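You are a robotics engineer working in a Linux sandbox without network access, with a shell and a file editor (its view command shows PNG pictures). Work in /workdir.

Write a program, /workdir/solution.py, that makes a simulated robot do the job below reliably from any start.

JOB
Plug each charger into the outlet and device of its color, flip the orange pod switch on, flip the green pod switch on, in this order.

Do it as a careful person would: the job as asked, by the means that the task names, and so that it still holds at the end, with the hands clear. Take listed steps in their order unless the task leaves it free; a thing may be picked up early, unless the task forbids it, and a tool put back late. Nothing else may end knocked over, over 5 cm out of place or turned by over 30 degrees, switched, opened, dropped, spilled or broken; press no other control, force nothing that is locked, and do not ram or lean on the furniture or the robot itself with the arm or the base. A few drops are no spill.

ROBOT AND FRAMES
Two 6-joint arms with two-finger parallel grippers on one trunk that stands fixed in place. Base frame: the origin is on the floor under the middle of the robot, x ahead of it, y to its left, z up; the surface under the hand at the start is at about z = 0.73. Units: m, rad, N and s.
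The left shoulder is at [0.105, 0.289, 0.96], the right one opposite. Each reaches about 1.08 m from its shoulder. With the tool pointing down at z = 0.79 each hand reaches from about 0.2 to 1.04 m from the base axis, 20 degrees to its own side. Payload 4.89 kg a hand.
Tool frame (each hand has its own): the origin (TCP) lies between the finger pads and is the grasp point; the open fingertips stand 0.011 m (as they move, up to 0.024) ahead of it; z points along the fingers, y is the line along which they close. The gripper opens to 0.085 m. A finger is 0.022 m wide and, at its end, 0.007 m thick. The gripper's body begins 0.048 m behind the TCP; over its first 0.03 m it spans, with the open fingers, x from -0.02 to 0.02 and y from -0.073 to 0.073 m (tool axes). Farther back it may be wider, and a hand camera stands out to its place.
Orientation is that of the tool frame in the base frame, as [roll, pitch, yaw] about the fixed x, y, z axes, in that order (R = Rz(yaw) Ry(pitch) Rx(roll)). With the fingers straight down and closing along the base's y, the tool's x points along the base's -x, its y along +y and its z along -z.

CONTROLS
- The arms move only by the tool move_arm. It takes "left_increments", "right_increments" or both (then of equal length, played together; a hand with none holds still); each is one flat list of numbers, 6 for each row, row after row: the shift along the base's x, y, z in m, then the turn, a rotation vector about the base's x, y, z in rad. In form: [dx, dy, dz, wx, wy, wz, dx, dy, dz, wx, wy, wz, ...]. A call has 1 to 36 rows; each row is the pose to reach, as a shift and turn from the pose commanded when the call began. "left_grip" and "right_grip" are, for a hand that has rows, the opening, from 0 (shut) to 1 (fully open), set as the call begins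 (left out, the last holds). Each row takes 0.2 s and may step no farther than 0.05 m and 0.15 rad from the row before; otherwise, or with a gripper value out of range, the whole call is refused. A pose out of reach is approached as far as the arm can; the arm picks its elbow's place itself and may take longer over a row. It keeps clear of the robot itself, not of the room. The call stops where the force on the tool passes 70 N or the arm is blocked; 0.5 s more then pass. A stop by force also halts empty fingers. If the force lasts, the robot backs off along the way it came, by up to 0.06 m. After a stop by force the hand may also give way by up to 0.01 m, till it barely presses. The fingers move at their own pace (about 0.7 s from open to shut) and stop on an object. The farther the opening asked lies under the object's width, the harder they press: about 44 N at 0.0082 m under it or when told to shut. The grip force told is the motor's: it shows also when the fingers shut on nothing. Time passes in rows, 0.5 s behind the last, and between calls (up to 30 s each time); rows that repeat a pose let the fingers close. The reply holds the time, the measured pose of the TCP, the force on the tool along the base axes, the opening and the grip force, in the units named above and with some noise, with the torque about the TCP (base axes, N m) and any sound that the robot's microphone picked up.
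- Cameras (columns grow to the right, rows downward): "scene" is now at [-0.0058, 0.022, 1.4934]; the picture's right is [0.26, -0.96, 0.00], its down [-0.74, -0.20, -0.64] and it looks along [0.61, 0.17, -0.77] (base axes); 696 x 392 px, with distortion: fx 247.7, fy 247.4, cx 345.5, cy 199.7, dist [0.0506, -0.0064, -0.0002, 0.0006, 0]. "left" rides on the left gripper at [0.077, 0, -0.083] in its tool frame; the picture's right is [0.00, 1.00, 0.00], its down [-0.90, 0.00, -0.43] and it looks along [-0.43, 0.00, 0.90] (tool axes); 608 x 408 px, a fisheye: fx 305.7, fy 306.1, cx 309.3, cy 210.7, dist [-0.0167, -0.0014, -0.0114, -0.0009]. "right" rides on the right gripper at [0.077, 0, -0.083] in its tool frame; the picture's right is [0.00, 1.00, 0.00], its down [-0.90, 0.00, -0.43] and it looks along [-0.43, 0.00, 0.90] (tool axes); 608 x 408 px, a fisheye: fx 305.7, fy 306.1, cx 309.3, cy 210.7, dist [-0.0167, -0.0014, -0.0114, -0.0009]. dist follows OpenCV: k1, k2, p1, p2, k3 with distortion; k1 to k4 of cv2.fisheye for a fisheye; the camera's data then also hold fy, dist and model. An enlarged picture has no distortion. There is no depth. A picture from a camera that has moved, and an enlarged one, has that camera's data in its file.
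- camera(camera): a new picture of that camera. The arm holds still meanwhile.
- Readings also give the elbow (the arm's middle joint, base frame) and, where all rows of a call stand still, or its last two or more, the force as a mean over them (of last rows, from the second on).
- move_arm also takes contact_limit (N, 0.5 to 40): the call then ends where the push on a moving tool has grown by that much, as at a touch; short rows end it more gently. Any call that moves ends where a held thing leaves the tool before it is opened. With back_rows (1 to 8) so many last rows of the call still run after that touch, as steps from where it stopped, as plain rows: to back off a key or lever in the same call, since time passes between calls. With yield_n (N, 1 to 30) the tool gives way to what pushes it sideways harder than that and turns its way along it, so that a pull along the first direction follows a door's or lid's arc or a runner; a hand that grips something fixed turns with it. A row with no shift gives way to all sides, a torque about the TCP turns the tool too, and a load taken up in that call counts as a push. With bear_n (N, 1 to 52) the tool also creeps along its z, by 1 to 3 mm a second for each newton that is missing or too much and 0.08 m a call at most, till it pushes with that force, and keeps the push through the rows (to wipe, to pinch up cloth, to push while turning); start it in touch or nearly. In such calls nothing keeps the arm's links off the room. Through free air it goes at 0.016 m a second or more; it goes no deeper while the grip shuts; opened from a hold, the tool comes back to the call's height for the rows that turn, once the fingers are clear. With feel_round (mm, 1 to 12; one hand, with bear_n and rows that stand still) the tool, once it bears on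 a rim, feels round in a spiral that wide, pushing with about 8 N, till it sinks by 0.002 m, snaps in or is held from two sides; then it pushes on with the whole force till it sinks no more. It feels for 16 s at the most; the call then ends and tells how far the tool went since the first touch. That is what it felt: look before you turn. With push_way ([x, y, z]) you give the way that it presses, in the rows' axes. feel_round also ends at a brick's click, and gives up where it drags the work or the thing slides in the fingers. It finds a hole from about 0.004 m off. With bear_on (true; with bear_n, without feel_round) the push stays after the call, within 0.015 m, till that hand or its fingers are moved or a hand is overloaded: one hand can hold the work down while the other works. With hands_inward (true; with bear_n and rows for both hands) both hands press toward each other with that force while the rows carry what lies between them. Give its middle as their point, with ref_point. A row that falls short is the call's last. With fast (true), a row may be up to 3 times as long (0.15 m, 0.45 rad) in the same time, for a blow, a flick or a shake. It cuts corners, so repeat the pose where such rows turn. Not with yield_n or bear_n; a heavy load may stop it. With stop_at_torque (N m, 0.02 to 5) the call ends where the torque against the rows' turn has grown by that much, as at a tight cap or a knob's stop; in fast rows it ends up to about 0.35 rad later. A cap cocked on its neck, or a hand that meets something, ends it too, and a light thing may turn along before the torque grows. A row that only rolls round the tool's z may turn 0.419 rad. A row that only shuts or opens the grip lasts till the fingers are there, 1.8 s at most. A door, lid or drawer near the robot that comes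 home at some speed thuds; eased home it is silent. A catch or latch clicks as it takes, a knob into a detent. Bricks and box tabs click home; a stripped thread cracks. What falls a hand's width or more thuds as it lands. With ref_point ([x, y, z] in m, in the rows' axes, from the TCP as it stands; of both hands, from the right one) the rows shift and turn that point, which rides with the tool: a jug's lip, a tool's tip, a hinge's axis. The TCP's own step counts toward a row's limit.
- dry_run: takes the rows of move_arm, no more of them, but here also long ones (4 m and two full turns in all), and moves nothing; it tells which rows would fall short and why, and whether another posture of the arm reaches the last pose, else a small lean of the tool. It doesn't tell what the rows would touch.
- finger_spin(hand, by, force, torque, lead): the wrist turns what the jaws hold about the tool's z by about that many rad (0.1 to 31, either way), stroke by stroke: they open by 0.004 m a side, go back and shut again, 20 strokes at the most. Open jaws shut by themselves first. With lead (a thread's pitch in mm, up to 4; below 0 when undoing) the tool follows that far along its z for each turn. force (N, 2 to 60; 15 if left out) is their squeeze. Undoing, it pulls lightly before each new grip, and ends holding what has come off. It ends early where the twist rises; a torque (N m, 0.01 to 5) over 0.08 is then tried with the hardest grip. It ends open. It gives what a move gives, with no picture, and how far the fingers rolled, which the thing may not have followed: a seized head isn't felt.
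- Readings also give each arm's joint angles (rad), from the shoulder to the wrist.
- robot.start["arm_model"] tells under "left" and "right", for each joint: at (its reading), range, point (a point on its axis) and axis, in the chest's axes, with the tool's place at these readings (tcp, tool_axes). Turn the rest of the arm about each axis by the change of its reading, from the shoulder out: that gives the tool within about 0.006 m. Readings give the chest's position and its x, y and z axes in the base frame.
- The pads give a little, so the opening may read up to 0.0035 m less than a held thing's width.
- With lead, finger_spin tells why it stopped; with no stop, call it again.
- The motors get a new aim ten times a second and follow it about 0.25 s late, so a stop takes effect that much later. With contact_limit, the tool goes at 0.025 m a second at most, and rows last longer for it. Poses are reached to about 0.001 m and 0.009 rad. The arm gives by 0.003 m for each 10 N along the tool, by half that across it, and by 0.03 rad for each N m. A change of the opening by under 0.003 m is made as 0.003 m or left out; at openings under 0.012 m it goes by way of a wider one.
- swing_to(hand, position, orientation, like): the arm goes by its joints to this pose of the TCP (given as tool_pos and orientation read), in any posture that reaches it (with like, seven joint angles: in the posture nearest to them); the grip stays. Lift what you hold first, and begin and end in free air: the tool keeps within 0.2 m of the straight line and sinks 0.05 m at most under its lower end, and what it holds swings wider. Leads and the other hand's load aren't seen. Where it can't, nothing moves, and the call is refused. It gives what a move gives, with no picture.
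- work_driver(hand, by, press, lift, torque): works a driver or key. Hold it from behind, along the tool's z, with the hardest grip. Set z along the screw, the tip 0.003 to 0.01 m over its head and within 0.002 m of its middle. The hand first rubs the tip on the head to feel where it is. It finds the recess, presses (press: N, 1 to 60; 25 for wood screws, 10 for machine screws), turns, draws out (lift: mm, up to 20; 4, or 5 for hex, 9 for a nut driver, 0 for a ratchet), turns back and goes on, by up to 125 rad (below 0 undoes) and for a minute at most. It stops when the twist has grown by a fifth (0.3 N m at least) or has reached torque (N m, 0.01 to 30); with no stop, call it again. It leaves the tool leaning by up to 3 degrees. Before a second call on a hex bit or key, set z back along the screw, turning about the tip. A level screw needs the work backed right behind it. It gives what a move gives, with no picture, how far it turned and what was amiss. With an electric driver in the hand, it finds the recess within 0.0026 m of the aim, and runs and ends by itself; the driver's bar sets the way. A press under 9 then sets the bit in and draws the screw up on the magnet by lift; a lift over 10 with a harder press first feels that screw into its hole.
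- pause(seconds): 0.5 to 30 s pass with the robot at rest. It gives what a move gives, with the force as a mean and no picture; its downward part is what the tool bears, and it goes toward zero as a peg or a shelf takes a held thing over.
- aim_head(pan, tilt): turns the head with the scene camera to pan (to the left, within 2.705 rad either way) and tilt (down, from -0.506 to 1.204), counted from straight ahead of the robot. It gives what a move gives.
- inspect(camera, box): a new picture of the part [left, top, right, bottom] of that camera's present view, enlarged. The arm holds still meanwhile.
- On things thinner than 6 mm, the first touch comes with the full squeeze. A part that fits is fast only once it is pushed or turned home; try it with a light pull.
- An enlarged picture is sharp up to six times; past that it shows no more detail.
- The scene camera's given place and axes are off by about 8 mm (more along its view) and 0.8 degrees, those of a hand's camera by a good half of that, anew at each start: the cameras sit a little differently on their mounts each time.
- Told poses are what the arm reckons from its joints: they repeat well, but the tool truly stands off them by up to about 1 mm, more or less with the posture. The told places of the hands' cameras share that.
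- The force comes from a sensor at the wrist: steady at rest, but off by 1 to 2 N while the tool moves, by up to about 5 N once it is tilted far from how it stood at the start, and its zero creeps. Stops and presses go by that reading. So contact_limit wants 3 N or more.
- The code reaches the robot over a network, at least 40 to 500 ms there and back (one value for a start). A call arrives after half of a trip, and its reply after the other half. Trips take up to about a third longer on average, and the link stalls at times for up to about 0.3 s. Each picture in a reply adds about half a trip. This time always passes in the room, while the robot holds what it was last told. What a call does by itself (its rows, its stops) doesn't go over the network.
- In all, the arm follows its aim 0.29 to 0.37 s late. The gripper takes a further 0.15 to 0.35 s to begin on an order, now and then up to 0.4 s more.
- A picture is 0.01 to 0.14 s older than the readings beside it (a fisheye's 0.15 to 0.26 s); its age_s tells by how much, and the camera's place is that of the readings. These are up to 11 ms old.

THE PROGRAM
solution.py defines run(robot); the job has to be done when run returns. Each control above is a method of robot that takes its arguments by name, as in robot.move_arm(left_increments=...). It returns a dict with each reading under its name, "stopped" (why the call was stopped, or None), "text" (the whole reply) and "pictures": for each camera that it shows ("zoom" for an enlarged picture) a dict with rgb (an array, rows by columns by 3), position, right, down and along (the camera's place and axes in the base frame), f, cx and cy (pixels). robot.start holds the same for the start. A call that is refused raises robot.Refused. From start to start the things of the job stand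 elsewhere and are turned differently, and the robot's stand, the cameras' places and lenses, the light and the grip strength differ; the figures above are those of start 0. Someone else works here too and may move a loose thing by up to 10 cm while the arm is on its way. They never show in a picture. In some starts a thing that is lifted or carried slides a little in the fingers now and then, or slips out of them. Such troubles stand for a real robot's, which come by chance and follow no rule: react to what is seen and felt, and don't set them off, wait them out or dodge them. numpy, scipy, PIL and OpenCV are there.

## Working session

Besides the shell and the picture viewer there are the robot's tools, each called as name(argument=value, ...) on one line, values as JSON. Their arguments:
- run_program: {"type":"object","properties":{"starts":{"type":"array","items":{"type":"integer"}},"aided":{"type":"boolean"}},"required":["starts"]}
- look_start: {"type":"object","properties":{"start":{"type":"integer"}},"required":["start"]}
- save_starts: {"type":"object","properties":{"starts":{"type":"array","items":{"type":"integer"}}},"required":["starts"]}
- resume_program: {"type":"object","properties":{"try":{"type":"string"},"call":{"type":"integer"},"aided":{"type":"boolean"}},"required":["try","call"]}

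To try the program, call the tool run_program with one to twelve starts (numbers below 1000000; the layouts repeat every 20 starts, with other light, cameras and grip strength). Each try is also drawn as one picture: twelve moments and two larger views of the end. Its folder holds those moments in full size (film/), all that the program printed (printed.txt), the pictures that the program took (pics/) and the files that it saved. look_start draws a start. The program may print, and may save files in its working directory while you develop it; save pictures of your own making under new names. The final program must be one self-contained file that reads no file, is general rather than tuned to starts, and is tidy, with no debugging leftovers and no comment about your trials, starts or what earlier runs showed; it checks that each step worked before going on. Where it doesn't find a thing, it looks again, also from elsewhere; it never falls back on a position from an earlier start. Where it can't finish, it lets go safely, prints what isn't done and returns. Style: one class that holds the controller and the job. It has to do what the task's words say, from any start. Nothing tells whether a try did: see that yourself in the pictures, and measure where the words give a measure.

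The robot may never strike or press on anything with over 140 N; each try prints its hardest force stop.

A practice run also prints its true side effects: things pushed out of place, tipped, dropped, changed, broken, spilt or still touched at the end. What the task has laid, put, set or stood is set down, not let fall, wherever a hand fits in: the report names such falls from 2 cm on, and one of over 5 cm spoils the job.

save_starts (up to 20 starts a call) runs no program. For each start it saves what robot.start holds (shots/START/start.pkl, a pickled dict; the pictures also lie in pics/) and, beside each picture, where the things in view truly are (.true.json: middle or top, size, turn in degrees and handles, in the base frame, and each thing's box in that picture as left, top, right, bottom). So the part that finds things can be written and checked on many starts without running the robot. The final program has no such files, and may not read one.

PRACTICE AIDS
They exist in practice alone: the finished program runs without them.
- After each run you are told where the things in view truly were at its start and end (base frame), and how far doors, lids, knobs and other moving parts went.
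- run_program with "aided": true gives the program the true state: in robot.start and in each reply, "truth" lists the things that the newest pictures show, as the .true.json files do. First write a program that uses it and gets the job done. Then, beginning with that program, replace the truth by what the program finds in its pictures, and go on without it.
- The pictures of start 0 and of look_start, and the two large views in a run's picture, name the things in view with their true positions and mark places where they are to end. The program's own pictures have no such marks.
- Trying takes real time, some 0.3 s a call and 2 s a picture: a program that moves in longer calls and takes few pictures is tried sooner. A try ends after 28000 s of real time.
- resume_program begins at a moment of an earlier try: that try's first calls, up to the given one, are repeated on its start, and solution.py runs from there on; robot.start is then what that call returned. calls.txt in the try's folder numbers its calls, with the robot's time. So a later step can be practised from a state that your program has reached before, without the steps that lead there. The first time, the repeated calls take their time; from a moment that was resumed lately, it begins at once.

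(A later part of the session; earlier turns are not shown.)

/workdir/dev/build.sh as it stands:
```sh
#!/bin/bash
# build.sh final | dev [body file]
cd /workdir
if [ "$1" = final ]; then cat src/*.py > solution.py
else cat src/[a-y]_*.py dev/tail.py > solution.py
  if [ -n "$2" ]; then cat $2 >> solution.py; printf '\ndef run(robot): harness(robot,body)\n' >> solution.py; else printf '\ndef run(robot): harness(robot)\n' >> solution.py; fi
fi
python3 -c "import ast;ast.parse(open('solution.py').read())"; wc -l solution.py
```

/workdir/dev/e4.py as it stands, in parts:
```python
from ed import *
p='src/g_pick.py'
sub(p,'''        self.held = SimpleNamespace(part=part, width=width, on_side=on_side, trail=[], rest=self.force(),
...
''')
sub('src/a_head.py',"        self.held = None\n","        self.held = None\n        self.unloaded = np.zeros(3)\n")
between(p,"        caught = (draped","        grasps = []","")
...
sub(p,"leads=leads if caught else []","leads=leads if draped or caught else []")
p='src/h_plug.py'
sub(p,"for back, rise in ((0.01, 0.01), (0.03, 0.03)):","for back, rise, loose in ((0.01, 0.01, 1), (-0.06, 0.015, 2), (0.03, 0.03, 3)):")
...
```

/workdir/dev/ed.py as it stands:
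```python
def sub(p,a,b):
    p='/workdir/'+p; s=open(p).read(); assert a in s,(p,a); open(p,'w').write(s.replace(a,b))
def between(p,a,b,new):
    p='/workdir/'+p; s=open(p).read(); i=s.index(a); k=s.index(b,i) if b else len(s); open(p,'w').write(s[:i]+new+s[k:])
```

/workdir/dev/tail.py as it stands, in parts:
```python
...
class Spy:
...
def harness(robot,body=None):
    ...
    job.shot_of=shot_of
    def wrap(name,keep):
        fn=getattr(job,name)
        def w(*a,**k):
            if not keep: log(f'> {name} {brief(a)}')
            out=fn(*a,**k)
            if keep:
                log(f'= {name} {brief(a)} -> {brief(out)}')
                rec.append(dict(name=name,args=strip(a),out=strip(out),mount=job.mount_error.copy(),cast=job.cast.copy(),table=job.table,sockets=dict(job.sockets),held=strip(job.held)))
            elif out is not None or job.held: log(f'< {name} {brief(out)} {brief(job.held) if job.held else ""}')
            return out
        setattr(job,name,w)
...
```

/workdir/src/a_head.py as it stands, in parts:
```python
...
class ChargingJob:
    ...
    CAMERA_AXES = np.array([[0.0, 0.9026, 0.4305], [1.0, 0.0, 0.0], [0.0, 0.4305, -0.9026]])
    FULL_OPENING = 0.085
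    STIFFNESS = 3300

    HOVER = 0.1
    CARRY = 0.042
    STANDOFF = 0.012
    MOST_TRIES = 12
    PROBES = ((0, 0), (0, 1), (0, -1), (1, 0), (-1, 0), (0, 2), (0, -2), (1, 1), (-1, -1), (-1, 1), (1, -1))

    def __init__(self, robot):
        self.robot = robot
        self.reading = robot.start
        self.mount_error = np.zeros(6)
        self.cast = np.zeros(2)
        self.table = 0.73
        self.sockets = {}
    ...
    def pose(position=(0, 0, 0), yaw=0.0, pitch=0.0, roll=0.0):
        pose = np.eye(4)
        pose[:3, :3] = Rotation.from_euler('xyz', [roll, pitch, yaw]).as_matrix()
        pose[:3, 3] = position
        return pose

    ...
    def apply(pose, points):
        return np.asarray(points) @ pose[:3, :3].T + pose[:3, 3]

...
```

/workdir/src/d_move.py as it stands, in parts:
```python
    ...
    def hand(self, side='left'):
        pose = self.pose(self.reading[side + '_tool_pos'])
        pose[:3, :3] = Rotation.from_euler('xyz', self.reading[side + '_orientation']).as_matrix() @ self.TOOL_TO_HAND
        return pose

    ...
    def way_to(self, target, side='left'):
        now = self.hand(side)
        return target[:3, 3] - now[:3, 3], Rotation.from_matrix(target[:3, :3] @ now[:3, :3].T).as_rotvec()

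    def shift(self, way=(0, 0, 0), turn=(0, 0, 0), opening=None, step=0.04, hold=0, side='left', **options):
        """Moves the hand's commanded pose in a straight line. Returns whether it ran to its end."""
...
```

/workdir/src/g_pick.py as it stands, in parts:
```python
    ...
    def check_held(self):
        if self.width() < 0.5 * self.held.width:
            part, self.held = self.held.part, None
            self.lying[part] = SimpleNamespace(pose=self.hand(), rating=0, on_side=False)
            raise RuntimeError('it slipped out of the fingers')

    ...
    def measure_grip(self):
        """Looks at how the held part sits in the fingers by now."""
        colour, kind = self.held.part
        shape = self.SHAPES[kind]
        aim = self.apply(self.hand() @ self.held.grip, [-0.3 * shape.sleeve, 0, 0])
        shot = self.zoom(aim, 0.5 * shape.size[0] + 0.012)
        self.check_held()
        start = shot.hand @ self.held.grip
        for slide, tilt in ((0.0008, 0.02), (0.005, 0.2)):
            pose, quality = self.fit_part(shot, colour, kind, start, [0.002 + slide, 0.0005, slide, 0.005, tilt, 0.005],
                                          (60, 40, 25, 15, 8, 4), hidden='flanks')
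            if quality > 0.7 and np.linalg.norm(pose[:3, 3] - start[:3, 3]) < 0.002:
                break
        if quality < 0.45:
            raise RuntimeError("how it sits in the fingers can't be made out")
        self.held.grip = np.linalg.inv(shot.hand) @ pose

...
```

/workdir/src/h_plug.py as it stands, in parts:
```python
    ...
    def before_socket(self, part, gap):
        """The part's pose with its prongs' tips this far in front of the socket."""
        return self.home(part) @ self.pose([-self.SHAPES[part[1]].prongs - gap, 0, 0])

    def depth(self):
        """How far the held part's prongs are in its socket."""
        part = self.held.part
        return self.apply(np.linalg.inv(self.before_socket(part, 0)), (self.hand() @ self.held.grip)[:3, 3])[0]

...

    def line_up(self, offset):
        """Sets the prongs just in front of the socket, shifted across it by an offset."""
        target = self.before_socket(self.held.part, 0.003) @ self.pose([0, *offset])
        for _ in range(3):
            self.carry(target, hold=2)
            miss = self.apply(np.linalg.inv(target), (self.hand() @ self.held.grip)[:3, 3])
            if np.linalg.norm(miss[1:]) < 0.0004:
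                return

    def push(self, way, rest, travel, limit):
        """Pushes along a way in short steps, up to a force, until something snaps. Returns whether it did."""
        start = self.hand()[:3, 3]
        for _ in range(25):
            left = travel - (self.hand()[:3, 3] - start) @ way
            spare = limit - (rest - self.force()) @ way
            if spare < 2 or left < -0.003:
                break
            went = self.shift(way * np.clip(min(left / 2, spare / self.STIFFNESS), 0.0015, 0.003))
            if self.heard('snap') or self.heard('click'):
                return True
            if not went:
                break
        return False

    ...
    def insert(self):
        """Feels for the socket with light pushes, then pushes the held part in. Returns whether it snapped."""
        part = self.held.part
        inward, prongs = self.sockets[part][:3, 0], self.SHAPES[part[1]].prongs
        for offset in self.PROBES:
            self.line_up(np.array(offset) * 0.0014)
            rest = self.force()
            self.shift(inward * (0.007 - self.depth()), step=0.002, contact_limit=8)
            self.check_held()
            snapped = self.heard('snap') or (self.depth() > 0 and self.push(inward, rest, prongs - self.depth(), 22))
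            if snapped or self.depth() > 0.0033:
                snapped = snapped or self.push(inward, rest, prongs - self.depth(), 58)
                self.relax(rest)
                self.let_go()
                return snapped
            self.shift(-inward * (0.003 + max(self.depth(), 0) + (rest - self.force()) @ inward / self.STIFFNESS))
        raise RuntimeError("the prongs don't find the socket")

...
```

```bash
cd /workdir; python3 dev/lg.py 017_start100 700 738 m | cut -c1-170 | grep -v "^[0-9]* [<>]" | tail -17; echo; python3 dev/lg.py 017_start101 175 240 m | cut -c1-170 | grep -v "^[0-9]* > " | head -40
```

```text
707   #390 t510 d[-0.6 -0.2 -66.2 0.6 -3.3 -4.1] {contact_limit: 6} p[0.6614 0.0969 0.7558] o[3.14 0.002 2.824] F[-0.7 -0.4 0.7] w0.0224  
708   #391 t512 d[0.0 0.0 0.0 0.0 0.0 0.0] {grip: 0.0} p[0.6614 0.0969 0.7559] o[3.14 0.002 2.815] F[-0.5 -0.6 0.7] w0.012  
709   #392 t513 d[0.0 0.0 2.0 0.0 0.0 0.0]  p[0.6614 0.0971 0.7578] o[3.14 0.002 2.815] F[-0.3 -0.7 0.4] w0.012  
713 fit_part pic67 green plug (<[665.2 95.9 738.1] ypr[-18.4 0.2 0.0]> 0.75) T[664 97 739] y-109.0 t85
716   #394 t516 d[0.0 0.0 40.1 -0.0 0.0 0.0] {contact_limit: 5} p[0.661 0.097 0.7979] o[3.14 0.002 2.815] F[-1.2 -0.5 0.4] w0.012  
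717   #395 t516 d[-4.1 0.0 0.0 -0.0 0.0 0.0] {contact_limit: 5} p[0.6567 0.0968 0.7979] o[3.14 0.003 2.815] F[-1.0 -0.1 0.5] w0.012  
718   #396 t518 d[7.9 9.5 -0.0 -0.2 -1.6 319.7] {contact_limit: 5} p[0.6646 0.1065 0.7979] o[3.14 0.002 3.138] F[-0.6 -1.0 -0.2] w0.012  
721 fit_part pic68 green plug (<[668.8 106.9 778.2] ypr[0.1 0.5 0.1]> 0.6757) T[668 107 779] y-90.0 t85
722 fit_part pic68 green plug (<[666.5 107.1 781.3] ypr[0.1 6.3 0.1]> 1) T[668 107 779] y-90.0 t85
724   #398 t520 d[18.3 -0.5 -3.4 0.1 -109.7 -2.5] {contact_limit: 5} p[0.6827 0.1056 0.7943] o[-3.14 0.115 3.136] F[0.0 -0.1 0.5] w0.012  
727   #399 t521 d[9.2 0.4 -2.5 3.8 3.3 -0.1] {contact_limit: 5} p[0.6925 0.106 0.7938] o[3.134 0.115 3.135] F[0.3 -0.3 -0.4] w0.012 stopped in row 3 (left hand): the forc
728 PRINT green plug: it was held back on the way; trying again
731   #400 t522 d[-9.8 -0.4 0.5 -9.1 0.1 -0.1] {contact_limit: 10} p[0.6825 0.1055 0.7932] o[-3.14 0.115 3.137] F[-0.3 0.2 -0.3] w0.012  
732   #401 t524 d[-17.9 1.0 4.7 3.6 113.0 1.2] {contact_limit: 10} p[0.6646 0.1073 0.7986] o[-3.14 -0.002 3.136] F[-0.2 -0.7 0.3] w0.012  
733   #402 t525 d[-7.9 -10.5 -0.7 2.3 -5.5 -321.0] {contact_limit: 10} p[0.657 0.0964 0.7976] o[3.14 0.007 2.817] F[-0.2 -0.3 -0.8] w0.012  
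734   #403 t528 d[0.0 0.0 -43.5 0.0 0.0 0.0] {contact_limit: 4} p[0.6569 0.0964 0.7555] o[3.14 0.007 2.819] F[0.0 -0.1 0.3] w0.012 stopped in row 9 (left hand): the force
737   #404 t530 d[0.0 0.0 0.0 0.0 0.0 0.0] {grip: 0.247} p[0.6569 0.0964 0.7555] o[3.14 0.007 2.819] F[0.0 -0.2 -0.1] w0.0203  

176   #100 t147 d[-88.0 -11.4 -10.3 2.3 -2.3 1174.5] {grip: 0.588} p[0.5991 0.5735 0.832] o[-3.136 0.001 -1.965] F[0.5 -0.7 0.1] w0.0503  
178 fit_part pic29 green charger (<[596.8 572.9 749.0] ypr[71.0 -0.0 0.0]> 0.75) T[597 575 747] y-19.0 t90
179 fit_part pic29 green charger (<[596.1 575.7 747.0] ypr[71.8 -0.0 -0.0]> 0.4462) T[597 575 747] y-19.0 t90
180 fit_part pic29 green charger (<[596.8 572.9 749.0] ypr[71.0 -0.0 0.0]> 0.75) T[597 575 747] y-19.0 t90
181 fit_part pic29 green charger (<[596.1 575.7 747.0] ypr[71.7 -0.0 -0.0]> 0.4385) T[597 575 747] y-19.0 t90
182 fit_part pic29 green charger (<[596.8 572.9 749.0] ypr[71.1 -0.0 0.0]> 0.7656) T[597 575 747] y-19.0 t90
183 fit_part pic29 green charger (<[596.1 575.7 747.0] ypr[71.8 -0.0 -0.0]> 0.4462) T[597 575 747] y-19.0 t90
184 fit_lying pic29 green charger {pose=<[596.8 572.9 749.0] ypr[71.1 0.0 0.0]> quality=0.7656 on_side=False} T[597 575 747] y-19.0 t90
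187 < plan_grasp {hand=<[593.6 563.4 759.7] ypr[71.1 0.0 0.0]> opening=0.041 width=0.03 along=-0.01 firm=True cost=1.1 leads=[..]} 
189   #102 t150 d[-5.5 -10.1 -8.0 1.0 5.6 63.9] {grip: 0.482} p[0.593 0.5637 0.8242] o[3.133 0.003 -1.901] F[-0.2 -0.1 0.1] w0.0415  
190   #103 t153 d[0.6 -0.3 -64.5 -5.6 -7.2 -0.1] {contact_limit: 6} p[0.5934 0.5632 0.7588] o[-3.138 0.0 -1.901] F[-0.2 -0.5 -0.2] w0.0415  
191   #104 t156 d[0.0 0.0 0.0 0.0 0.0 0.0] {grip: 0.0} p[0.5934 0.5632 0.759] o[-3.138 0.0 -1.901] F[0.1 -0.5 -0.4] w0.0299  
192   #105 t157 d[0.0 0.0 2.0 0.0 0.0 0.0]  p[0.5933 0.5637 0.7608] o[-3.138 0.0 -1.901] F[-0.1 -0.4 -1.0] w0.0299  
193 < take None grip=<[10.3 -0.1 -10.0] ypr[-0.0 0.0 0.2]>}
196 fit_part pic30 green charger (<[597.2 573.6 749.7] ypr[71.1 -0.1 0.0]> 0.9496) T[597 575 749] y-19.0 t90
199   #107 t160 d[0.0 0.0 41.2 0.0 0.0 0.0] {contact_limit: 5} p[0.5938 0.563 0.8023] o[-3.14 0.0 -1.901] F[0.7 -0.3 -2.1] w0.0299  
200   #108 t161 d[-4.4 -0.0 0.0 -0.0 0.0 -0.0] {contact_limit: 5} p[0.5891 0.5632 0.8024] o[-3.138 0.0 -1.901] F[0.7 -0.4 -1.3] w0.0299  
201   #109 t164 d[-7.0 -63.3 -0.1 -0.1 0.8 -1239.2] {contact_limit: 5} p[0.5849 0.5226 0.803] o[-3.14 -0.004 -2.71] F[-0.6 -0.8 -0.3] w0.0299 stopped in row 13 (left hand
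202 PRINT green charger: it was held back on the way; trying again
205   #110 t167 d[4.2 40.6 -0.6 1.7 -4.3 809.0] {contact_limit: 10} p[0.589 0.5639 0.8019] o[3.141 0.004 -1.902] F[-0.3 -0.4 -0.3] w0.0299  
206   #111 t170 d[0.0 0.0 -46.6 0.0 0.0 0.0] {contact_limit: 4} p[0.5897 0.5643 0.763] o[-3.14 0.006 -1.902] F[0.1 -0.4 1.3] w0.0299 stopped in row 10 (left hand): the fo
209   #112 t172 d[0.0 0.0 0.0 0.0 0.0 0.0] {grip: 0.457} p[0.5896 0.5643 0.763] o[3.141 0.006 -1.904] F[-0.1 -0.7 -0.4] w0.0394  
211   #113 t174 d[0.0 0.0 69.0 0.0 0.0 0.0]  p[0.5894 0.5637 0.8319] o[-3.14 0.007 -1.904] F[-0.1 -1.1 -0.4] w0.0394  
212   #114 t177 d[-31.0 -198.8 163.9 182.6 -253.5 -1228.0] {grip: 1.0} p[0.558 0.3649 0.9964] o[-3.138 0.292 -3.135] F[-0.6 -1.0 -0.2] w0.0847  
215   #116 t181 d[35.5 209.8 -164.4 -178.4 255.0 1223.2] {grip: 0.588} p[0.5941 0.5751 0.8314] o[3.136 0.003 -1.904] F[-0.2 -0.5 -0.1] w0.05  
217 fit_part pic32 green charger (<[592.8 574.5 749.0] ypr[70.6 -0.0 0.0]> 0.881) T[593 576 747] y-20.0 t90
218 fit_lying pic32 green charger {pose=<[592.8 574.5 749.0] ypr[70.6 0.0 0.0]> quality=0.881 on_side=False} T[593 576 747] y-20.0 t90
221 < plan_grasp {hand=<[590.1 556.3 765.0] ypr[70.6 0.0 8.6]> opening=0.04325 width=0.03 along=-0.018 firm=False cost=14.7 leads=[..]} 
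223   #118 t183 d[4.4 -21.7 -7.4 44.8 137.3 -5.1] {grip: 0.508} p[0.5981 0.5531 0.8239] o[3.0 -0.002 -1.911] F[-0.2 -0.4 -0.5] w0.0428  
224   #119 t186 d[-8.0 3.2 -58.9 4.7 7.3 1.7] {contact_limit: 6} p[0.59 0.5561 0.7652] o[2.988 -0.002 -1.911] F[0.2 -0.4 -0.4] w0.0428  
225   #120 t189 d[0.0 0.0 0.0 0.0 0.0 0.0] {grip: 0.0} p[0.5901 0.5561 0.7659] o[2.99 -0.002 -1.911] F[0.1 -0.1 1.6] w0.0299  
226   #121 t190 d[0.0 0.0 2.0 0.0 0.0 0.0]  p[0.5904 0.5561 0.7669] o[2.988 -0.002 -1.911] F[0.2 -0.3 -0.8] w0.0299  
227   #122 t194 d[50.0 -50.0 0.0 0.0 0.0 0.0] {contact_limit: 8} p[0.6402 0.506 0.7667] o[2.988 -0.002 -1.913] F[-0.7 -0.4 -1.6] w0.0299  
228   #123 t195 d[0.0 0.0 -2.0 0.0 0.0 0.0]  p[0.6401 0.5063 0.7659] o[2.99 -0.002 -1.911] F[-0.8 -0.2 1.2] w0.0299  
229   #124 t197 d[0.0 0.0 0.0 0.0 0.0 0.0] {grip: 0.457} p[0.6402 0.5061 0.7649] o[2.99 -0.002 -1.911] F[-0.5 -0.5 -0.9] w0.0394  
231   #125 t198 d[0.0 0.0 67.1 0.0 0.0 0.0]  p[0.64 0.5062 0.8326] o[2.99 -0.002 -1.911] F[-0.1 -0.4 -1.2] w0.0394  
232   #126 t200 d[2.9 18.0 -0.6 -48.7 -143.6 0.1] {grip: 0.588} p[0.6427 0.5243 0.832] o[3.14 -0.002 -1.911] F[0.1 -0.8 0.1] w0.0503  
234 fit_part pic33 green charger (<[642.5 525.7 749.0] ypr[70.2 -0.0 0.0]> 0.8268) T[643 528 747] y-20.0 t90
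235 fit_part pic33 green charger (<[645.1 527.4 747.0] ypr[69.9 -0.0 -0.0]> 0.4615) T[643 528 747] y-20.0 t90
236 fit_part pic33 green charger (<[642.5 525.7 749.0] ypr[70.2 -0.0 0.0]> 0.8189) T[643 528 747] y-20.0 t90
```

```bash
cd /workdir/dev; cat > e5.py <<'EOF'
from ed import *
p='src/g_pick.py'
sub(p,"for slide, tilt in ((0.0008, 0.02), (0.005, 0.2)):","for slide, tilt in ((0.0008, 0.02), (0.0008, 0.2), (0.005, 0.2)):")
p='src/h_plug.py'
between(p,"    def line_up(","    def push(",'''    def line_up(self, offset):
        """Sets the prongs just in front of the socket, shifted across it by an offset."""
        target = self.before_socket(self.held.part, 0.003) @ self.pose([0, *offset])
        for _ in range(3):
            went = self.shift(*self.way_to(target @ np.linalg.inv(self.held.grip)), hold=2, contact_limit=5)
            self.check_held()
            miss = self.apply(np.linalg.inv(target), (self.hand() @ self.held.grip)[:3, 3])
            if not went:
                target = target @ self.pose([min(miss[0], 0) - 0.002, 0, 0])
            elif np.linalg.norm(miss[1:]) < 0.0004:
                return

''')
sub(p,'''        for offset in self.PROBES:
''','''        entered = 0.0033
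        for offset in self.PROBES:
''')
sub(p,"if snapped or self.depth() > 0.0033:","if snapped or self.depth() > entered:")
sub(p,'''            self.shift(-inward * (0.003 + max''','''            entered = np.clip(self.depth() + 0.0024, 0.002, entered)
            self.shift(-inward * (0.003 + max''')
sub('src/a_head.py',"    PROBES = ((0, 0), (0, 1), (0, -1), (1, 0), (-1, 0), (0, 2), (0, -2), (1, 1), (-1, -1), (-1, 1), (1, -1))",
"    PROBES = ((0, 0), (0, 1), (0, -1), (1, 0), (-1, 0), (0, 2), (0, -2), (0, 0),\n              (1, 1), (-1, -1), (-1, 1), (1, -1), (0, 3), (0, -3))")
sub('dev/tail.py',"            if not keep: log","            if name=='fit_part' and depth[0]: return fn(*a,**k)\n            depth[0]+=name=='fit_lying'\n            if not keep: log")
sub('dev/tail.py',"            out=fn(*a,**k)\n            if keep:","            out=fn(*a,**k); depth[0]-=name=='fit_lying'\n            if keep:")
sub('dev/tail.py',"    def wrap(","    depth=[0]\n    def wrap(")
EOF
python3 e5.py; cd ..; dev/build.sh dev
```

```text
1441 solution.py
```

run_program(starts=[95,102,103,104,105,106,107,110,111,115], aided=true)

```text
start 95: the program ran to its end; ended at 450 s after 313 calls; force stops 0; side effects: none; picture: runs/018_start95/film.png
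truly, at the start (base frame, m): orange charger lead middle [0.654, 0.172, 0.734]; orange charger middle [0.693, 0.428, 0.747], turned -25.0 degrees; orange charger plug middle [0.635, -0.075, 0.736], turned -169.0 degrees; green charger lead middle [0.647, 0.281, 0.733]; green charger middle [0.698, 0.524, 0.747], turned -24.0 degrees; green charger plug middle [0.646, 0.044, 0.736], turned -168.0 degrees; blue charger lead middle [0.516, 0.276, 0.733]; blue charger middle [0.542, 0.511, 0.747], turned -19.0 degrees; blue charger plug middle [0.541, 0.053, 0.736], turned -163.0 degrees; yellow gear middle [0.674, -0.242, 0.752], turned -90.0 degrees; receiver module middle [0.728, -0.25, 0.755], turned -90.0 degrees; white gear middle [0.674, -0.31, 0.752], turned -90.0 degrees; drive housing middle [0.575, -0.32, 0.751], turned -90.0 degrees; battery pack middle [0.728, -0.31, 0.756], turned -90.0 degrees
truly, at the end (base frame, m): orange charger lead middle [0.651, 0.365, 0.745]; orange charger middle [0.748, 0.535, 0.772], turned -90.0 degrees; orange charger plug middle [0.756, 0.186, 0.776], turned -90.0 degrees; green charger lead middle [0.661, 0.265, 0.746]; green charger middle [0.748, 0.449, 0.772], turned -89.0 degrees; green charger plug middle [0.756, 0.106, 0.776], turned -90.0 degrees; blue charger lead middle [0.67, 0.179, 0.75]; blue charger middle [0.748, 0.365, 0.772], turned -90.0 degrees; blue charger plug middle [0.756, -0.01, 0.763], turned -90.0 degrees; green pod switch middle [0.798, 0.102, 0.789], slid to 0.006 (shut 0.0, open 0.006); charging chart middle [0.953, 0.238, 0.863], turned -91.0 degrees; receiver module middle [0.728, -0.25, 0.755], turned -90.0 degrees
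truly, parts that move: red mailer right inner wall turns from 90 (shut) to 0 (open) degrees: 0 at the start, 0 to 0 on the way, 0 at the end; orange pod switch slides from 0 (shut) to 6 (open) mm: -0 at the start, -0 to 6 on the way, 6 at the end; green pod switch slides from 0 (shut) to 6 (open) mm: -0 at the start, -0 to 6 on the way, 6 at the end
orange charger: it was held back on the way; trying again
seated 6 switched ['orange', 'green']

start 102: the program ran to its end; ended at 467 s after 295 calls; force stops 0; side effects: none; picture: runs/018_start102/film.png
truly, at the start (base frame, m): orange charger lead middle [0.643, 0.255, 0.733]; orange charger middle [0.661, 0.515, 0.747], turned -17.0 degrees; orange charger plug middle [0.676, 0.009, 0.736], turned -161.0 degrees; green charger lead middle [0.557, 0.3, 0.733]; green charger middle [0.58, 0.547, 0.747], turned -18.0 degrees; green charger plug middle [0.583, 0.065, 0.736], turned -162.0 degrees; blue charger lead middle [0.491, 0.291, 0.733]; blue charger middle [0.51, 0.526, 0.747], turned -17.0 degrees; blue charger plug middle [0.521, 0.068, 0.736], turned -161.0 degrees; yellow gear middle [0.624, -0.192, 0.752], turned -90.0 degrees; receiver module middle [0.678, -0.2, 0.755], turned -90.0 degrees; white gear middle [0.624, -0.26, 0.752], turned -90.0 degrees; battery pack middle [0.678, -0.26, 0.756], turned -90.0 degrees; drive housing middle [0.525, -0.27, 0.751], turned -90.0 degrees; red shaft gear middle [0.624, -0.328, 0.77], turned -90.0 degrees; drive motor middle [0.678, -0.32, 0.755], turned -90.0 degrees
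truly, at the end (base frame, m): orange charger lead middle [0.603, 0.41, 0.75]; orange charger middle [0.698, 0.584, 0.772], turned -89.0 degrees; orange charger plug middle [0.706, 0.236, 0.776], turned -91.0 degrees; green charger lead middle [0.605, 0.329, 0.745]; green charger middle [0.698, 0.5, 0.771], turned -90.0 degrees; green charger plug middle [0.706, 0.156, 0.776], turned -90.0 degrees; blue charger lead middle [0.62, 0.229, 0.751]; blue charger middle [0.698, 0.415, 0.772], turned -90.0 degrees; blue charger plug middle [0.706, 0.04, 0.763], turned -90.0 degrees; green pod switch middle [0.748, 0.152, 0.789], slid to 0.006 (shut 0.0, open 0.006); charging chart middle [0.895, 0.361, 0.863], turned -87.0 degrees; receiver module middle [0.678, -0.2, 0.755], turned -90.0 degrees
truly, parts that move: orange pod switch slides from 0 (shut) to 6 (open) mm: -0 at the start, -0 to 6 on the way, 6 at the end; green pod switch slides from 0 (shut) to 6 (open) mm: -0 at the start, -0 to 6 on the way, 6 at the end
green charger: it was held back on the way; trying again
seated 6 switched ['orange', 'green']

start 103: the program ran to its end; ended at 416 s after 274 calls; force stops 0; side effects: none; picture: runs/018_start103/film.png
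truly, at the start (base frame, m): orange charger lead middle [0.639, 0.313, 0.733]; orange charger middle [0.661, 0.573, 0.747], turned -18.0 degrees; orange charger plug middle [0.665, 0.066, 0.736], turned -162.0 degrees; green charger lead middle [0.557, 0.25, 0.733]; green charger middle [0.58, 0.497, 0.747], turned -18.0 degrees; green charger plug middle [0.583, 0.015, 0.736], turned -162.0 degrees; blue charger lead middle [0.426, 0.155, 0.733]; blue charger middle [0.403, 0.39, 0.747], turned -7.0 degrees; blue charger plug middle [0.495, -0.059, 0.736], turned -151.0 degrees; yellow gear middle [0.624, -0.242, 0.752], turned -90.0 degrees; receiver module middle [0.678, -0.25, 0.755], turned -90.0 degrees; white gear middle [0.624, -0.31, 0.752], turned -90.0 degrees; battery pack middle [0.678, -0.31, 0.756], turned -90.0 degrees; drive housing middle [0.525, -0.32, 0.751], turned -90.0 degrees; charging chart middle [0.901, 0.261, 0.863], turned -89.0 degrees; red shaft gear middle [0.624, -0.378, 0.77], turned -90.0 degrees
truly, at the end (base frame, m): orange charger lead middle [0.604, 0.365, 0.744]; orange charger middle [0.698, 0.535, 0.772], turned -90.0 degrees; orange charger plug middle [0.706, 0.187, 0.776], turned -90.0 degrees; green charger lead middle [0.606, 0.279, 0.745]; green charger middle [0.698, 0.45, 0.772], turned -90.0 degrees; green charger plug middle [0.706, 0.107, 0.776], turned -90.0 degrees; blue charger lead middle [0.62, 0.179, 0.751]; blue charger middle [0.698, 0.365, 0.772], turned -90.0 degrees; blue charger plug middle [0.705, -0.01, 0.763], turned -90.0 degrees; green pod switch middle [0.748, 0.103, 0.789], slid to 0.006 (shut 0.0, open 0.006); charging chart middle [0.901, 0.261, 0.863], turned -89.0 degrees; red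 shaft gear middle [0.624, -0.378, 0.77], turned -90.0 degrees; receiver module middle [0.678, -0.25, 0.755], turned -90.0 degrees; drive housing middle [0.525, -0.32, 0.751], turned -90.0 degrees; yellow gear middle [0.624, -0.242, 0.752], turned -90.0 degrees
truly, parts that move: red mailer right inner wall turns from 90 (shut) to 0 (open) degrees: 0 at the start, 0 to 0 on the way, 0 at the end; orange pod switch slides from 0 (shut) to 6 (open) mm: -0 at the start, -0 to 6 on the way, 6 at the end; green pod switch slides from 0 (shut) to 6 (open) mm: -0 at the start, -0 to 6 on the way, 6 at the end
seated 6 switched ['orange', 'green']

start 104: the program ran to its end; ended at 385 s after 268 calls; force stops 0; side effects: none; picture: runs/018_start104/film.png
truly, at the start (base frame, m): orange charger lead middle [0.728, 0.231, 0.733]; orange charger middle [0.738, 0.491, 0.747], turned -15.0 degrees; orange charger plug middle [0.767, -0.015, 0.736], turned -159.0 degrees; green charger lead middle [0.609, 0.201, 0.733]; green charger middle [0.651, 0.445, 0.747], turned -23.0 degrees; green charger plug middle [0.615, -0.036, 0.736], turned -167.0 degrees; blue charger lead middle [0.59, 0.314, 0.733]; blue charger middle [0.61, 0.548, 0.747], turned -17.0 degrees; blue charger plug middle [0.627, 0.098, 0.736], turned -162.0 degrees; yellow gear middle [0.724, -0.192, 0.752], turned -90.0 degrees; drive housing middle [0.625, -0.27, 0.751], turned -90.0 degrees; receiver module middle [0.778, -0.2, 0.755], turned -90.0 degrees; white gear middle [0.724, -0.26, 0.752], turned -90.0 degrees; battery pack middle [0.778, -0.26, 0.756], turned -90.0 degrees; red shaft gear middle [0.724, -0.328, 0.77], turned -90.0 degrees
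truly, at the end (base frame, m): orange charger lead middle [0.701, 0.413, 0.744]; orange charger middle [0.797, 0.585, 0.771], turned -90.0 degrees; orange charger plug middle [0.805, 0.236, 0.776], turned -90.0 degrees; green charger lead middle [0.706, 0.324, 0.747]; green charger middle [0.797, 0.5, 0.772], turned -90.0 degrees; green charger plug middle [0.807, 0.156, 0.776], turned -90.0 degrees; blue charger lead middle [0.719, 0.232, 0.746]; blue charger middle [0.798, 0.415, 0.772], turned -90.0 degrees; blue charger plug middle [0.806, 0.04, 0.763], turned -91.0 degrees; green pod switch middle [0.848, 0.152, 0.789], slid to 0.006 (shut 0.0, open 0.006); charging chart middle [1.001, 0.299, 0.863], turned -92.0 degrees; receiver module middle [0.778, -0.2, 0.755], turned -90.0 degrees; yellow gear middle [0.724, -0.192, 0.752], turned -90.0 degrees
truly, parts that move: red mailer right inner wall turns from 90 (shut) to 0 (open) degrees: 0 at the start, 0 to 0 on the way, 0 at the end; red mailer right front ear turns from 90 (shut) to 0 (open) degrees: -0 at the start, -0 to -0 on the way, -0 at the end; red mailer right wall top turns from 90 (shut) to 0 (open) degrees: 0 at the start, 0 to 0 on the way, 0 at the end; red mailer right outer wall turns from 90 (shut) to 0 (open) degrees: -0 at the start, -0 to -0 on the way, -0 at the end; orange pod switch slides from 0 (shut) to 6 (open) mm: -0 at the start, -0 to 6 on the way, 6 at the end; green pod switch slides from 0 (shut) to 6 (open) mm: -0 at the start, -0 to 6 on the way, 6 at the end
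seated 6 switched ['orange', 'green']

start 105: the program ran to its end; ended at 431 s after 290 calls; force stops 0; side effects: none; picture: runs/018_start105/film.png
truly, at the start (base frame, m): orange charger lead middle [0.625, 0.208, 0.733]; orange charger middle [0.654, 0.467, 0.747], turned -19.0 degrees; orange charger plug middle [0.645, -0.039, 0.736], turned -163.0 degrees; green charger lead middle [0.563, 0.245, 0.733]; green charger middle [0.58, 0.492, 0.747], turned -17.0 degrees; green charger plug middle [0.595, 0.01, 0.736], turned -161.0 degrees; blue charger lead middle [0.454, 0.131, 0.733]; blue charger middle [0.471, 0.367, 0.747], turned -16.0 degrees; blue charger plug middle [0.487, -0.091, 0.736], turned -160.0 degrees; yellow gear middle [0.624, -0.242, 0.752], turned -90.0 degrees; charging chart middle [0.899, 0.298, 0.863], turned -89.0 degrees
truly, at the end (base frame, m): orange charger lead middle [0.603, 0.356, 0.749]; orange charger middle [0.698, 0.534, 0.772], turned -89.0 degrees; orange charger plug middle [0.706, 0.186, 0.776], turned -90.0 degrees; green charger lead middle [0.603, 0.279, 0.745]; green charger middle [0.698, 0.45, 0.772], turned -90.0 degrees; green charger plug middle [0.705, 0.106, 0.776], turned -90.0 degrees; blue charger lead middle [0.62, 0.178, 0.751]; blue charger middle [0.698, 0.365, 0.772], turned -90.0 degrees; blue charger plug middle [0.706, -0.01, 0.763], turned -90.0 degrees; green pod switch middle [0.748, 0.102, 0.789], slid to 0.006 (shut 0.0, open 0.006); charging chart middle [0.899, 0.298, 0.863], turned -89.0 degrees; red shaft gear middle [0.624, -0.378, 0.77], turned -90.0 degrees; receiver module middle [0.678, -0.25, 0.755], turned -90.0 degrees; drive housing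 middle [0.525, -0.32, 0.751], turned -90.0 degrees
truly, parts that move: red mailer right inner wall turns from 90 (shut) to 0 (open) degrees: 0 at the start, 0 to 0 on the way, 0 at the end; orange pod switch slides from 0 (shut) to 6 (open) mm: -0 at the start, -0 to 6 on the way, 6 at the end; green pod switch slides from 0 (shut) to 6 (open) mm: -0 at the start, -0 to 6 on the way, 6 at the end
green charger: it was held back on the way; trying again
seated 6 switched ['orange', 'green']

start 106: the program ran to its end; ended at 483 s after 290 calls; force stops 0; side effects: none; picture: runs/018_start106/film.png
truly, at the start (base frame, m): orange charger lead middle [0.642, 0.236, 0.734]; orange charger middle [0.675, 0.494, 0.747], turned -20.0 degrees; orange charger plug middle [0.656, -0.012, 0.736], turned -164.0 degrees; green charger lead middle [0.615, 0.296, 0.733]; green charger middle [0.61, 0.544, 0.747], turned -11.0 degrees; green charger plug middle [0.668, 0.065, 0.736], turned -156.0 degrees; blue charger lead middle [0.471, 0.169, 0.733]; blue charger middle [0.469, 0.406, 0.747], turned -12.0 degrees; blue charger plug middle [0.521, -0.05, 0.736], turned -156.0 degrees; yellow gear middle [0.624, -0.242, 0.752], turned -90.0 degrees; receiver module middle [0.678, -0.25, 0.755], turned -90.0 degrees; white gear middle [0.624, -0.31, 0.752], turned -90.0 degrees; battery pack middle [0.678, -0.31, 0.756], turned -90.0 degrees; drive housing middle [0.525, -0.32, 0.751], turned -90.0 degrees; red shaft gear middle [0.624, -0.378, 0.77], turned -90.0 degrees; drive motor middle [0.678, -0.37, 0.755], turned -90.0 degrees
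truly, at the end (base frame, m): orange charger lead middle [0.602, 0.358, 0.746]; orange charger middle [0.698, 0.535, 0.772], turned -90.0 degrees; orange charger plug middle [0.705, 0.186, 0.776], turned -90.0 degrees; green charger lead middle [0.612, 0.282, 0.743]; green charger middle [0.698, 0.45, 0.772], turned -90.0 degrees; green charger plug middle [0.706, 0.106, 0.776], turned -91.0 degrees; blue charger lead middle [0.621, 0.179, 0.751]; blue charger middle [0.698, 0.365, 0.772], turned -90.0 degrees; blue charger plug middle [0.706, -0.01, 0.763], turned -90.0 degrees; green pod switch middle [0.748, 0.102, 0.789], slid to 0.006 (shut 0.0, open 0.006); charging chart middle [0.892, 0.26, 0.863], turned -89.0 degrees; red shaft gear middle [0.624, -0.378, 0.77], turned -90.0 degrees; receiver module middle [0.678, -0.25, 0.755], turned -90.0 degrees; drive housing middle [0.525, -0.32, 0.751], turned -90.0 degrees
truly, parts that move: red mailer right inner wall turns from 90 (shut) to 0 (open) degrees: 0 at the start, 0 to 0 on the way, 0 at the end; orange pod switch slides from 0 (shut) to 6 (open) mm: -0 at the start, -0 to 6 on the way, 6 at the end; green pod switch slides from 0 (shut) to 6 (open) mm: -0 at the start, -0 to 6 on the way, 6 at the end
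seated 6 switched ['orange', 'green']

start 107: the program ran to its end; ended at 406 s after 299 calls; force stops 2, the hardest at 70 N; side effects: none; picture: runs/018_start107/film.png
truly, at the start (base frame, m): orange charger lead middle [0.637, 0.249, 0.733]; orange charger middle [0.675, 0.506, 0.747], turned -21.0 degrees; orange charger plug middle [0.649, 0.001, 0.736], turned -165.0 degrees; green charger lead middle [0.637, 0.448, 0.733]; green charger middle [0.672, 0.698, 0.747], turned -16.0 degrees; green charger plug middle [0.689, 0.216, 0.736], turned -160.0 degrees; blue charger lead middle [0.476, 0.231, 0.733]; blue charger middle [0.445, 0.465, 0.747], turned -5.0 degrees; blue charger plug middle [0.552, 0.019, 0.736], turned -149.0 degrees; yellow gear middle [0.624, -0.142, 0.752], turned -90.0 degrees; receiver module middle [0.678, -0.15, 0.755], turned -90.0 degrees; drive housing middle [0.525, -0.22, 0.751], turned -90.0 degrees; white gear middle [0.624, -0.21, 0.752], turned -90.0 degrees
truly, at the end (base frame, m): orange charger lead middle [0.602, 0.461, 0.744]; orange charger middle [0.698, 0.635, 0.771], turned -90.0 degrees; orange charger plug middle [0.706, 0.286, 0.776], turned -90.0 degrees; green charger lead middle [0.607, 0.38, 0.746]; green charger middle [0.698, 0.55, 0.772], turned -90.0 degrees; green charger plug middle [0.706, 0.207, 0.776], turned -91.0 degrees; blue charger lead middle [0.619, 0.279, 0.751]; blue charger middle [0.698, 0.465, 0.772], turned -90.0 degrees; blue charger plug middle [0.706, 0.09, 0.763], turned -90.0 degrees; green pod switch middle [0.748, 0.202, 0.789], slid to 0.006 (shut 0.0, open 0.006); charging chart middle [0.898, 0.35, 0.863], turned -88.0 degrees;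 receiver module middle [0.678, -0.15, 0.755], turned -90.0 degrees; yellow gear middle [0.624, -0.142, 0.752], turned -90.0 degrees
truly, parts that move: orange pod switch slides from 0 (shut) to 6 (open) mm: -0 at the start, -0 to 6 on the way, 6 at the end; green pod switch slides from 0 (shut) to 6 (open) mm: -0 at the start, -0 to 6 on the way, 6 at the end
seated 6 switched ['orange', 'green']

start 110: the program ran to its end; ended at 420 s after 286 calls; force stops 0; side effects: none; picture: runs/018_start110/film.png
truly, at the start (base frame, m): orange charger lead middle [0.672, 0.245, 0.743]; orange charger middle [0.67, 0.494, 0.747], turned -17.0 degrees; orange charger plug middle [0.685, -0.013, 0.736], turned -161.0 degrees; green charger lead middle [0.614, 0.15, 0.733]; green charger middle [0.647, 0.395, 0.747], turned -20.0 degrees; green charger plug middle [0.63, -0.086, 0.736], turned -164.0 degrees; blue charger lead middle [0.414, 0.172, 0.733]; blue charger middle [0.462, 0.403, 0.747], turned -24.0 degrees; blue charger plug middle [0.418, -0.053, 0.736], turned -168.0 degrees; yellow gear middle [0.624, -0.242, 0.752], turned -90.0 degrees
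truly, at the end (base frame, m): orange charger lead middle [0.637, 0.371, 0.756]; orange charger middle [0.698, 0.535, 0.772], turned -90.0 degrees; orange charger plug middle [0.706, 0.187, 0.776], turned -90.0 degrees; green charger lead middle [0.611, 0.276, 0.745]; green charger middle [0.698, 0.45, 0.772], turned -90.0 degrees; green charger plug middle [0.705, 0.107, 0.776], turned -90.0 degrees; blue charger lead middle [0.618, 0.183, 0.748]; blue charger middle [0.698, 0.365, 0.772], turned -90.0 degrees; blue charger plug middle [0.706, -0.01, 0.763], turned -90.0 degrees; green pod switch middle [0.748, 0.103, 0.789], slid to 0.006 (shut 0.0, open 0.006); charging chart middle [0.897, 0.244, 0.863], turned -87.0 degrees; red shaft gear middle [0.624, -0.378, 0.77], turned -90.0 degrees; receiver module middle [0.678, -0.25, 0.755], turned -90.0 degrees; drive housing middle [0.525, -0.32, 0.751], turned -90.0 degrees
truly, parts that move: orange pod switch slides from 0 (shut) to 6 (open) mm: -0 at the start, -0 to 6 on the way, 6 at the end; green pod switch slides from 0 (shut) to 6 (open) mm: -0 at the start, -0 to 6 on the way, 6 at the end
seated 6 switched ['orange', 'green']

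start 111: the program ran to its end; ended at 469 s after 293 calls; force stops 0; side effects: none; picture: runs/018_start111/film.png
truly, at the start (base frame, m): orange charger lead middle [0.632, 0.212, 0.733]; orange charger middle [0.67, 0.47, 0.747], turned -21.0 degrees; orange charger plug middle [0.645, -0.036, 0.736], turned -165.0 degrees; green charger lead middle [0.59, 0.34, 0.733]; green charger middle [0.637, 0.583, 0.747], turned -23.0 degrees; green charger plug middle [0.595, 0.103, 0.736], turned -167.0 degrees; blue charger lead middle [0.468, 0.222, 0.733]; blue charger middle [0.451, 0.458, 0.747], turned -8.0 degrees; blue charger plug middle [0.533, 0.007, 0.736], turned -152.0 degrees; yellow gear middle [0.624, -0.242, 0.752], turned -90.0 degrees; receiver module middle [0.678, -0.25, 0.755], turned -90.0 degrees; white gear middle [0.624, -0.31, 0.752], turned -90.0 degrees; battery pack middle [0.678, -0.31, 0.756], turned -90.0 degrees; drive housing middle [0.525, -0.32, 0.751], turned -90.0 degrees; charging chart middle [0.891, 0.314, 0.863], turned -88.0 degrees
truly, at the end (base frame, m): orange charger lead middle [0.602, 0.362, 0.745]; orange charger middle [0.698, 0.535, 0.772], turned -90.0 degrees; orange charger plug middle [0.705, 0.186, 0.776], turned -90.0 degrees; green charger lead middle [0.605, 0.28, 0.745]; green charger middle [0.698, 0.45, 0.772], turned -90.0 degrees; green charger plug middle [0.705, 0.106, 0.776], turned -91.0 degrees; blue charger lead middle [0.62, 0.178, 0.751]; blue charger middle [0.698, 0.365, 0.772], turned -90.0 degrees; blue charger plug middle [0.706, -0.01, 0.763], turned -90.0 degrees; green pod switch middle [0.748, 0.102, 0.789], slid to 0.006 (shut 0.0, open 0.006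); charging chart middle [0.891, 0.314, 0.863], turned -88.0 degrees; red shaft gear middle [0.624, -0.378, 0.77], turned -90.0 degrees; receiver module middle [0.678, -0.25, 0.755], turned -90.0 degrees; drive housing middle [0.525, -0.32, 0.751], turned -90.0 degrees; yellow gear middle [0.624, -0.242, 0.752], turned -90.0 degrees
truly, parts that move: red mailer right inner wall turns from 90 (shut) to 0 (open) degrees: 0 at the start, 0 to 0 on the way, 0 at the end; orange pod switch slides from 0 (shut) to 6 (open) mm: -0 at the start, -0 to 6 on the way, 6 at the end; green pod switch slides from 0 (shut) to 6 (open) mm: -0 at the start, -0 to 6 on the way, 6 at the end
seated 6 switched ['orange', 'green']

start 115: the program ran to its end; ended at 561 s after 311 calls; force stops 0; side effects: none; picture: runs/018_start115/film.png
truly, at the start (base frame, m): orange charger lead middle [0.654, 0.172, 0.734]; orange charger middle [0.693, 0.428, 0.747], turned -25.0 degrees; orange charger plug middle [0.635, -0.075, 0.736], turned -169.0 degrees; green charger lead middle [0.647, 0.281, 0.733]; green charger middle [0.698, 0.524, 0.747], turned -24.0 degrees; green charger plug middle [0.646, 0.044, 0.736], turned -168.0 degrees; blue charger lead middle [0.516, 0.276, 0.733]; blue charger middle [0.542, 0.511, 0.747], turned -19.0 degrees; blue charger plug middle [0.541, 0.053, 0.736], turned -163.0 degrees
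truly, at the end (base frame, m): orange charger lead middle [0.65, 0.366, 0.745]; orange charger middle [0.748, 0.535, 0.772], turned -90.0 degrees; orange charger plug middle [0.756, 0.187, 0.776], turned -90.0 degrees; green charger lead middle [0.656, 0.266, 0.746]; green charger middle [0.748, 0.45, 0.772], turned -89.0 degrees; green charger plug middle [0.756, 0.107, 0.776], turned -90.0 degrees; blue charger lead middle [0.669, 0.179, 0.75]; blue charger middle [0.747, 0.365, 0.772], turned -90.0 degrees; blue charger plug middle [0.755, -0.01, 0.763], turned -90.0 degrees; green pod switch middle [0.798, 0.103, 0.789], slid to 0.006 (shut 0.0, open 0.006); charging chart middle [0.953, 0.239, 0.863], turned -91.0 degrees; receiver module middle [0.728, -0.25, 0.755], turned -90.0 degrees; yellow gear middle [0.674, -0.242, 0.752], turned -90.0 degrees
truly, parts that move: red mailer right inner wall turns from 90 (shut) to 0 (open) degrees: 0 at the start, 0 to 0 on the way, 0 at the end; red mailer right wall top turns from 90 (shut) to 0 (open) degrees: 0 at the start, 0 to 0 on the way, 0 at the end; orange pod switch slides from 0 (shut) to 6 (open) mm: -0 at the start, -0 to 6 on the way, 6 at the end; green pod switch slides from 0 (shut) to 6 (open) mm: -0 at the start, -0 to 6 on the way, 6 at the end
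orange charger: it was held back on the way; trying again
seated 6 switched ['orange', 'green']
```

```bash
cd /workdir; n=$(grep -n "70 N\|passed" runs/018_start107/log.txt | head -3 | cut -c1-10); grep -n "stopped" runs/018_start107/log.txt | grep -v "contact_limit" | cut -c1-330; for i in $(grep -n "stopped" runs/018_start107/log.txt | grep -v "contact_limit" | cut -d: -f1); do python3 dev/lg.py 018_start107 $((i-8)) $((i+7)) m | cut -c1-150; echo; done
```

```text
501:  #260 t367 d[-2.9, 0.0, -0.0, 0.0, 0.0, 0.0]  p[0.7679, 0.2827, 0.8098] o[3.14, 0.001, 3.136] F[-1.2, -0.8, 1.2] w0.0 stopped in row 1 (left hand): the force on the tool passed its limit at 70 N (the readings are from after the stop); the commanded pose is now the measured one ['stops so far: 1, the hardest at 70 N', 'stopp
503:  #261 t369 d[3.3, -0.0, 0.0, 0.0, 0.0, 0.0]  p[0.7688, 0.2827, 0.8099] o[3.14, 0.001, 3.136] F[-1.0, -0.4, 1.1] w0.0 stopped in row 2 (left hand): the force on the tool passed its limit at 70 N (the readings are from after the stop); the commanded pose is now the measured one ['stops so far: 2, the hardest at 70 N', 'stoppe
493 = fit_knob ((pic56 pic57) <[754.0 282.6 787.1] ypr[-0.2 0.0 0.0]>) -> (<[754.6 282.5 787.3] ypr[-0.2 0.0 0.0]> 0.7258)
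494 = slot_ahead (pic56 orange <[754.6 282.5 787.3] ypr[-0.2 0.0 0.0]>) -> 0.01125
495 = slot_ahead (pic57 orange <[754.6 282.5 787.3] ypr[-0.2 0.0 0.0]>) -> 0.01125
496 < locate_knob (<[754.6 282.5 787.3] ypr[-0.2 0.0 0.0]> False) 
497   #257 t364 d[25.1 -24.2 6.0 3.6 0.0 -6.6] {grip: 0.0} p[0.7705 0.2815 0.8274] o[3.14 0.001 3.136] F[-0.9 0.0 -0.1] w0.0  
498   #258 t366 d[0.3 0.9 -17.8 -1.6 1.0 2.6] {contact_limit: 4} p[0.771 0.2826 0.8098] o[3.14 0.001 3.136] F[-0.9 0.0 1.0] w0.0  
500   #259 t367 d[-3.0 0.0 -0.0 0.0 0.0 0.0]  p[0.7678 0.2828 0.8099] o[3.14 0.001 3.136] F[-0.6 0.1 0.3] w0.0  
501   #260 t367 d[-2.9 0.0 -0.0 0.0 0.0 0.0]  p[0.7679 0.2827 0.8098] o[3.14 0.001 3.136] F[-1.2 -0.8 1.2] w0.0 stopped in row 1 (left hand): the forc
502 < push False 
503   #261 t369 d[3.3 -0.0 0.0 0.0 0.0 0.0]  p[0.7688 0.2827 0.8099] o[3.14 0.001 3.136] F[-1.0 -0.4 1.1] w0.0 stopped in row 2 (left hand): the force
504 > locate_knob (orange)
505   #262 t370 d[0.0 0.0 19.6 0.0 0.0 0.0]  p[0.7686 0.2828 0.8291] o[3.14 0.001 3.136] F[-0.3 0.2 -0.5] w0.0  [stops so far: 2 the hardest at 70 N]
506   #263 t371 d[-23.2 -16.4 -7.6 -1.6 1.0 2.6] {grip: 1.0} p[0.7457 0.2666 0.8215] o[3.138 0.003 3.136] F[0.1 -0.1 -0.2] w0.0852  [stops so far: 2 t
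508   #265 t372 d[-0.2 39.8 0.0 -3.6 3.0 2.6] {grip: 1.0} p[0.7453 0.3064 0.8219] o[3.142 0.003 -3.138] F[-0.7 -0.4 0.0] w0.0852  [stops so far: 2 the

495 = slot_ahead (pic57 orange <[754.6 282.5 787.3] ypr[-0.2 0.0 0.0]>) -> 0.01125
496 < locate_knob (<[754.6 282.5 787.3] ypr[-0.2 0.0 0.0]> False) 
497   #257 t364 d[25.1 -24.2 6.0 3.6 0.0 -6.6] {grip: 0.0} p[0.7705 0.2815 0.8274] o[3.14 0.001 3.136] F[-0.9 0.0 -0.1] w0.0  
498   #258 t366 d[0.3 0.9 -17.8 -1.6 1.0 2.6] {contact_limit: 4} p[0.771 0.2826 0.8098] o[3.14 0.001 3.136] F[-0.9 0.0 1.0] w0.0  
500   #259 t367 d[-3.0 0.0 -0.0 0.0 0.0 0.0]  p[0.7678 0.2828 0.8099] o[3.14 0.001 3.136] F[-0.6 0.1 0.3] w0.0  
501   #260 t367 d[-2.9 0.0 -0.0 0.0 0.0 0.0]  p[0.7679 0.2827 0.8098] o[3.14 0.001 3.136] F[-1.2 -0.8 1.2] w0.0 stopped in row 1 (left hand): the forc
502 < push False 
503   #261 t369 d[3.3 -0.0 0.0 0.0 0.0 0.0]  p[0.7688 0.2827 0.8099] o[3.14 0.001 3.136] F[-1.0 -0.4 1.1] w0.0 stopped in row 2 (left hand): the force
504 > locate_knob (orange)
505   #262 t370 d[0.0 0.0 19.6 0.0 0.0 0.0]  p[0.7686 0.2828 0.8291] o[3.14 0.001 3.136] F[-0.3 0.2 -0.5] w0.0  [stops so far: 2 the hardest at 70 N]
506   #263 t371 d[-23.2 -16.4 -7.6 -1.6 1.0 2.6] {grip: 1.0} p[0.7457 0.2666 0.8215] o[3.138 0.003 3.136] F[0.1 -0.1 -0.2] w0.0852  [stops so far: 2 t
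508   #265 t372 d[-0.2 39.8 0.0 -3.6 3.0 2.6] {grip: 1.0} p[0.7453 0.3064 0.8219] o[3.142 0.003 -3.138] F[-0.7 -0.4 0.0] w0.0852  [stops so far: 2 the
510 = spot_knobs (pic58 <[745.5 286.4 785.8] ypr[-0.2 0.0 0.0]>) -> ([0.7532 0.2829 0.7885] [0.7199 0.262 0.7885] [0.7753 0.3101 0.7885])
```

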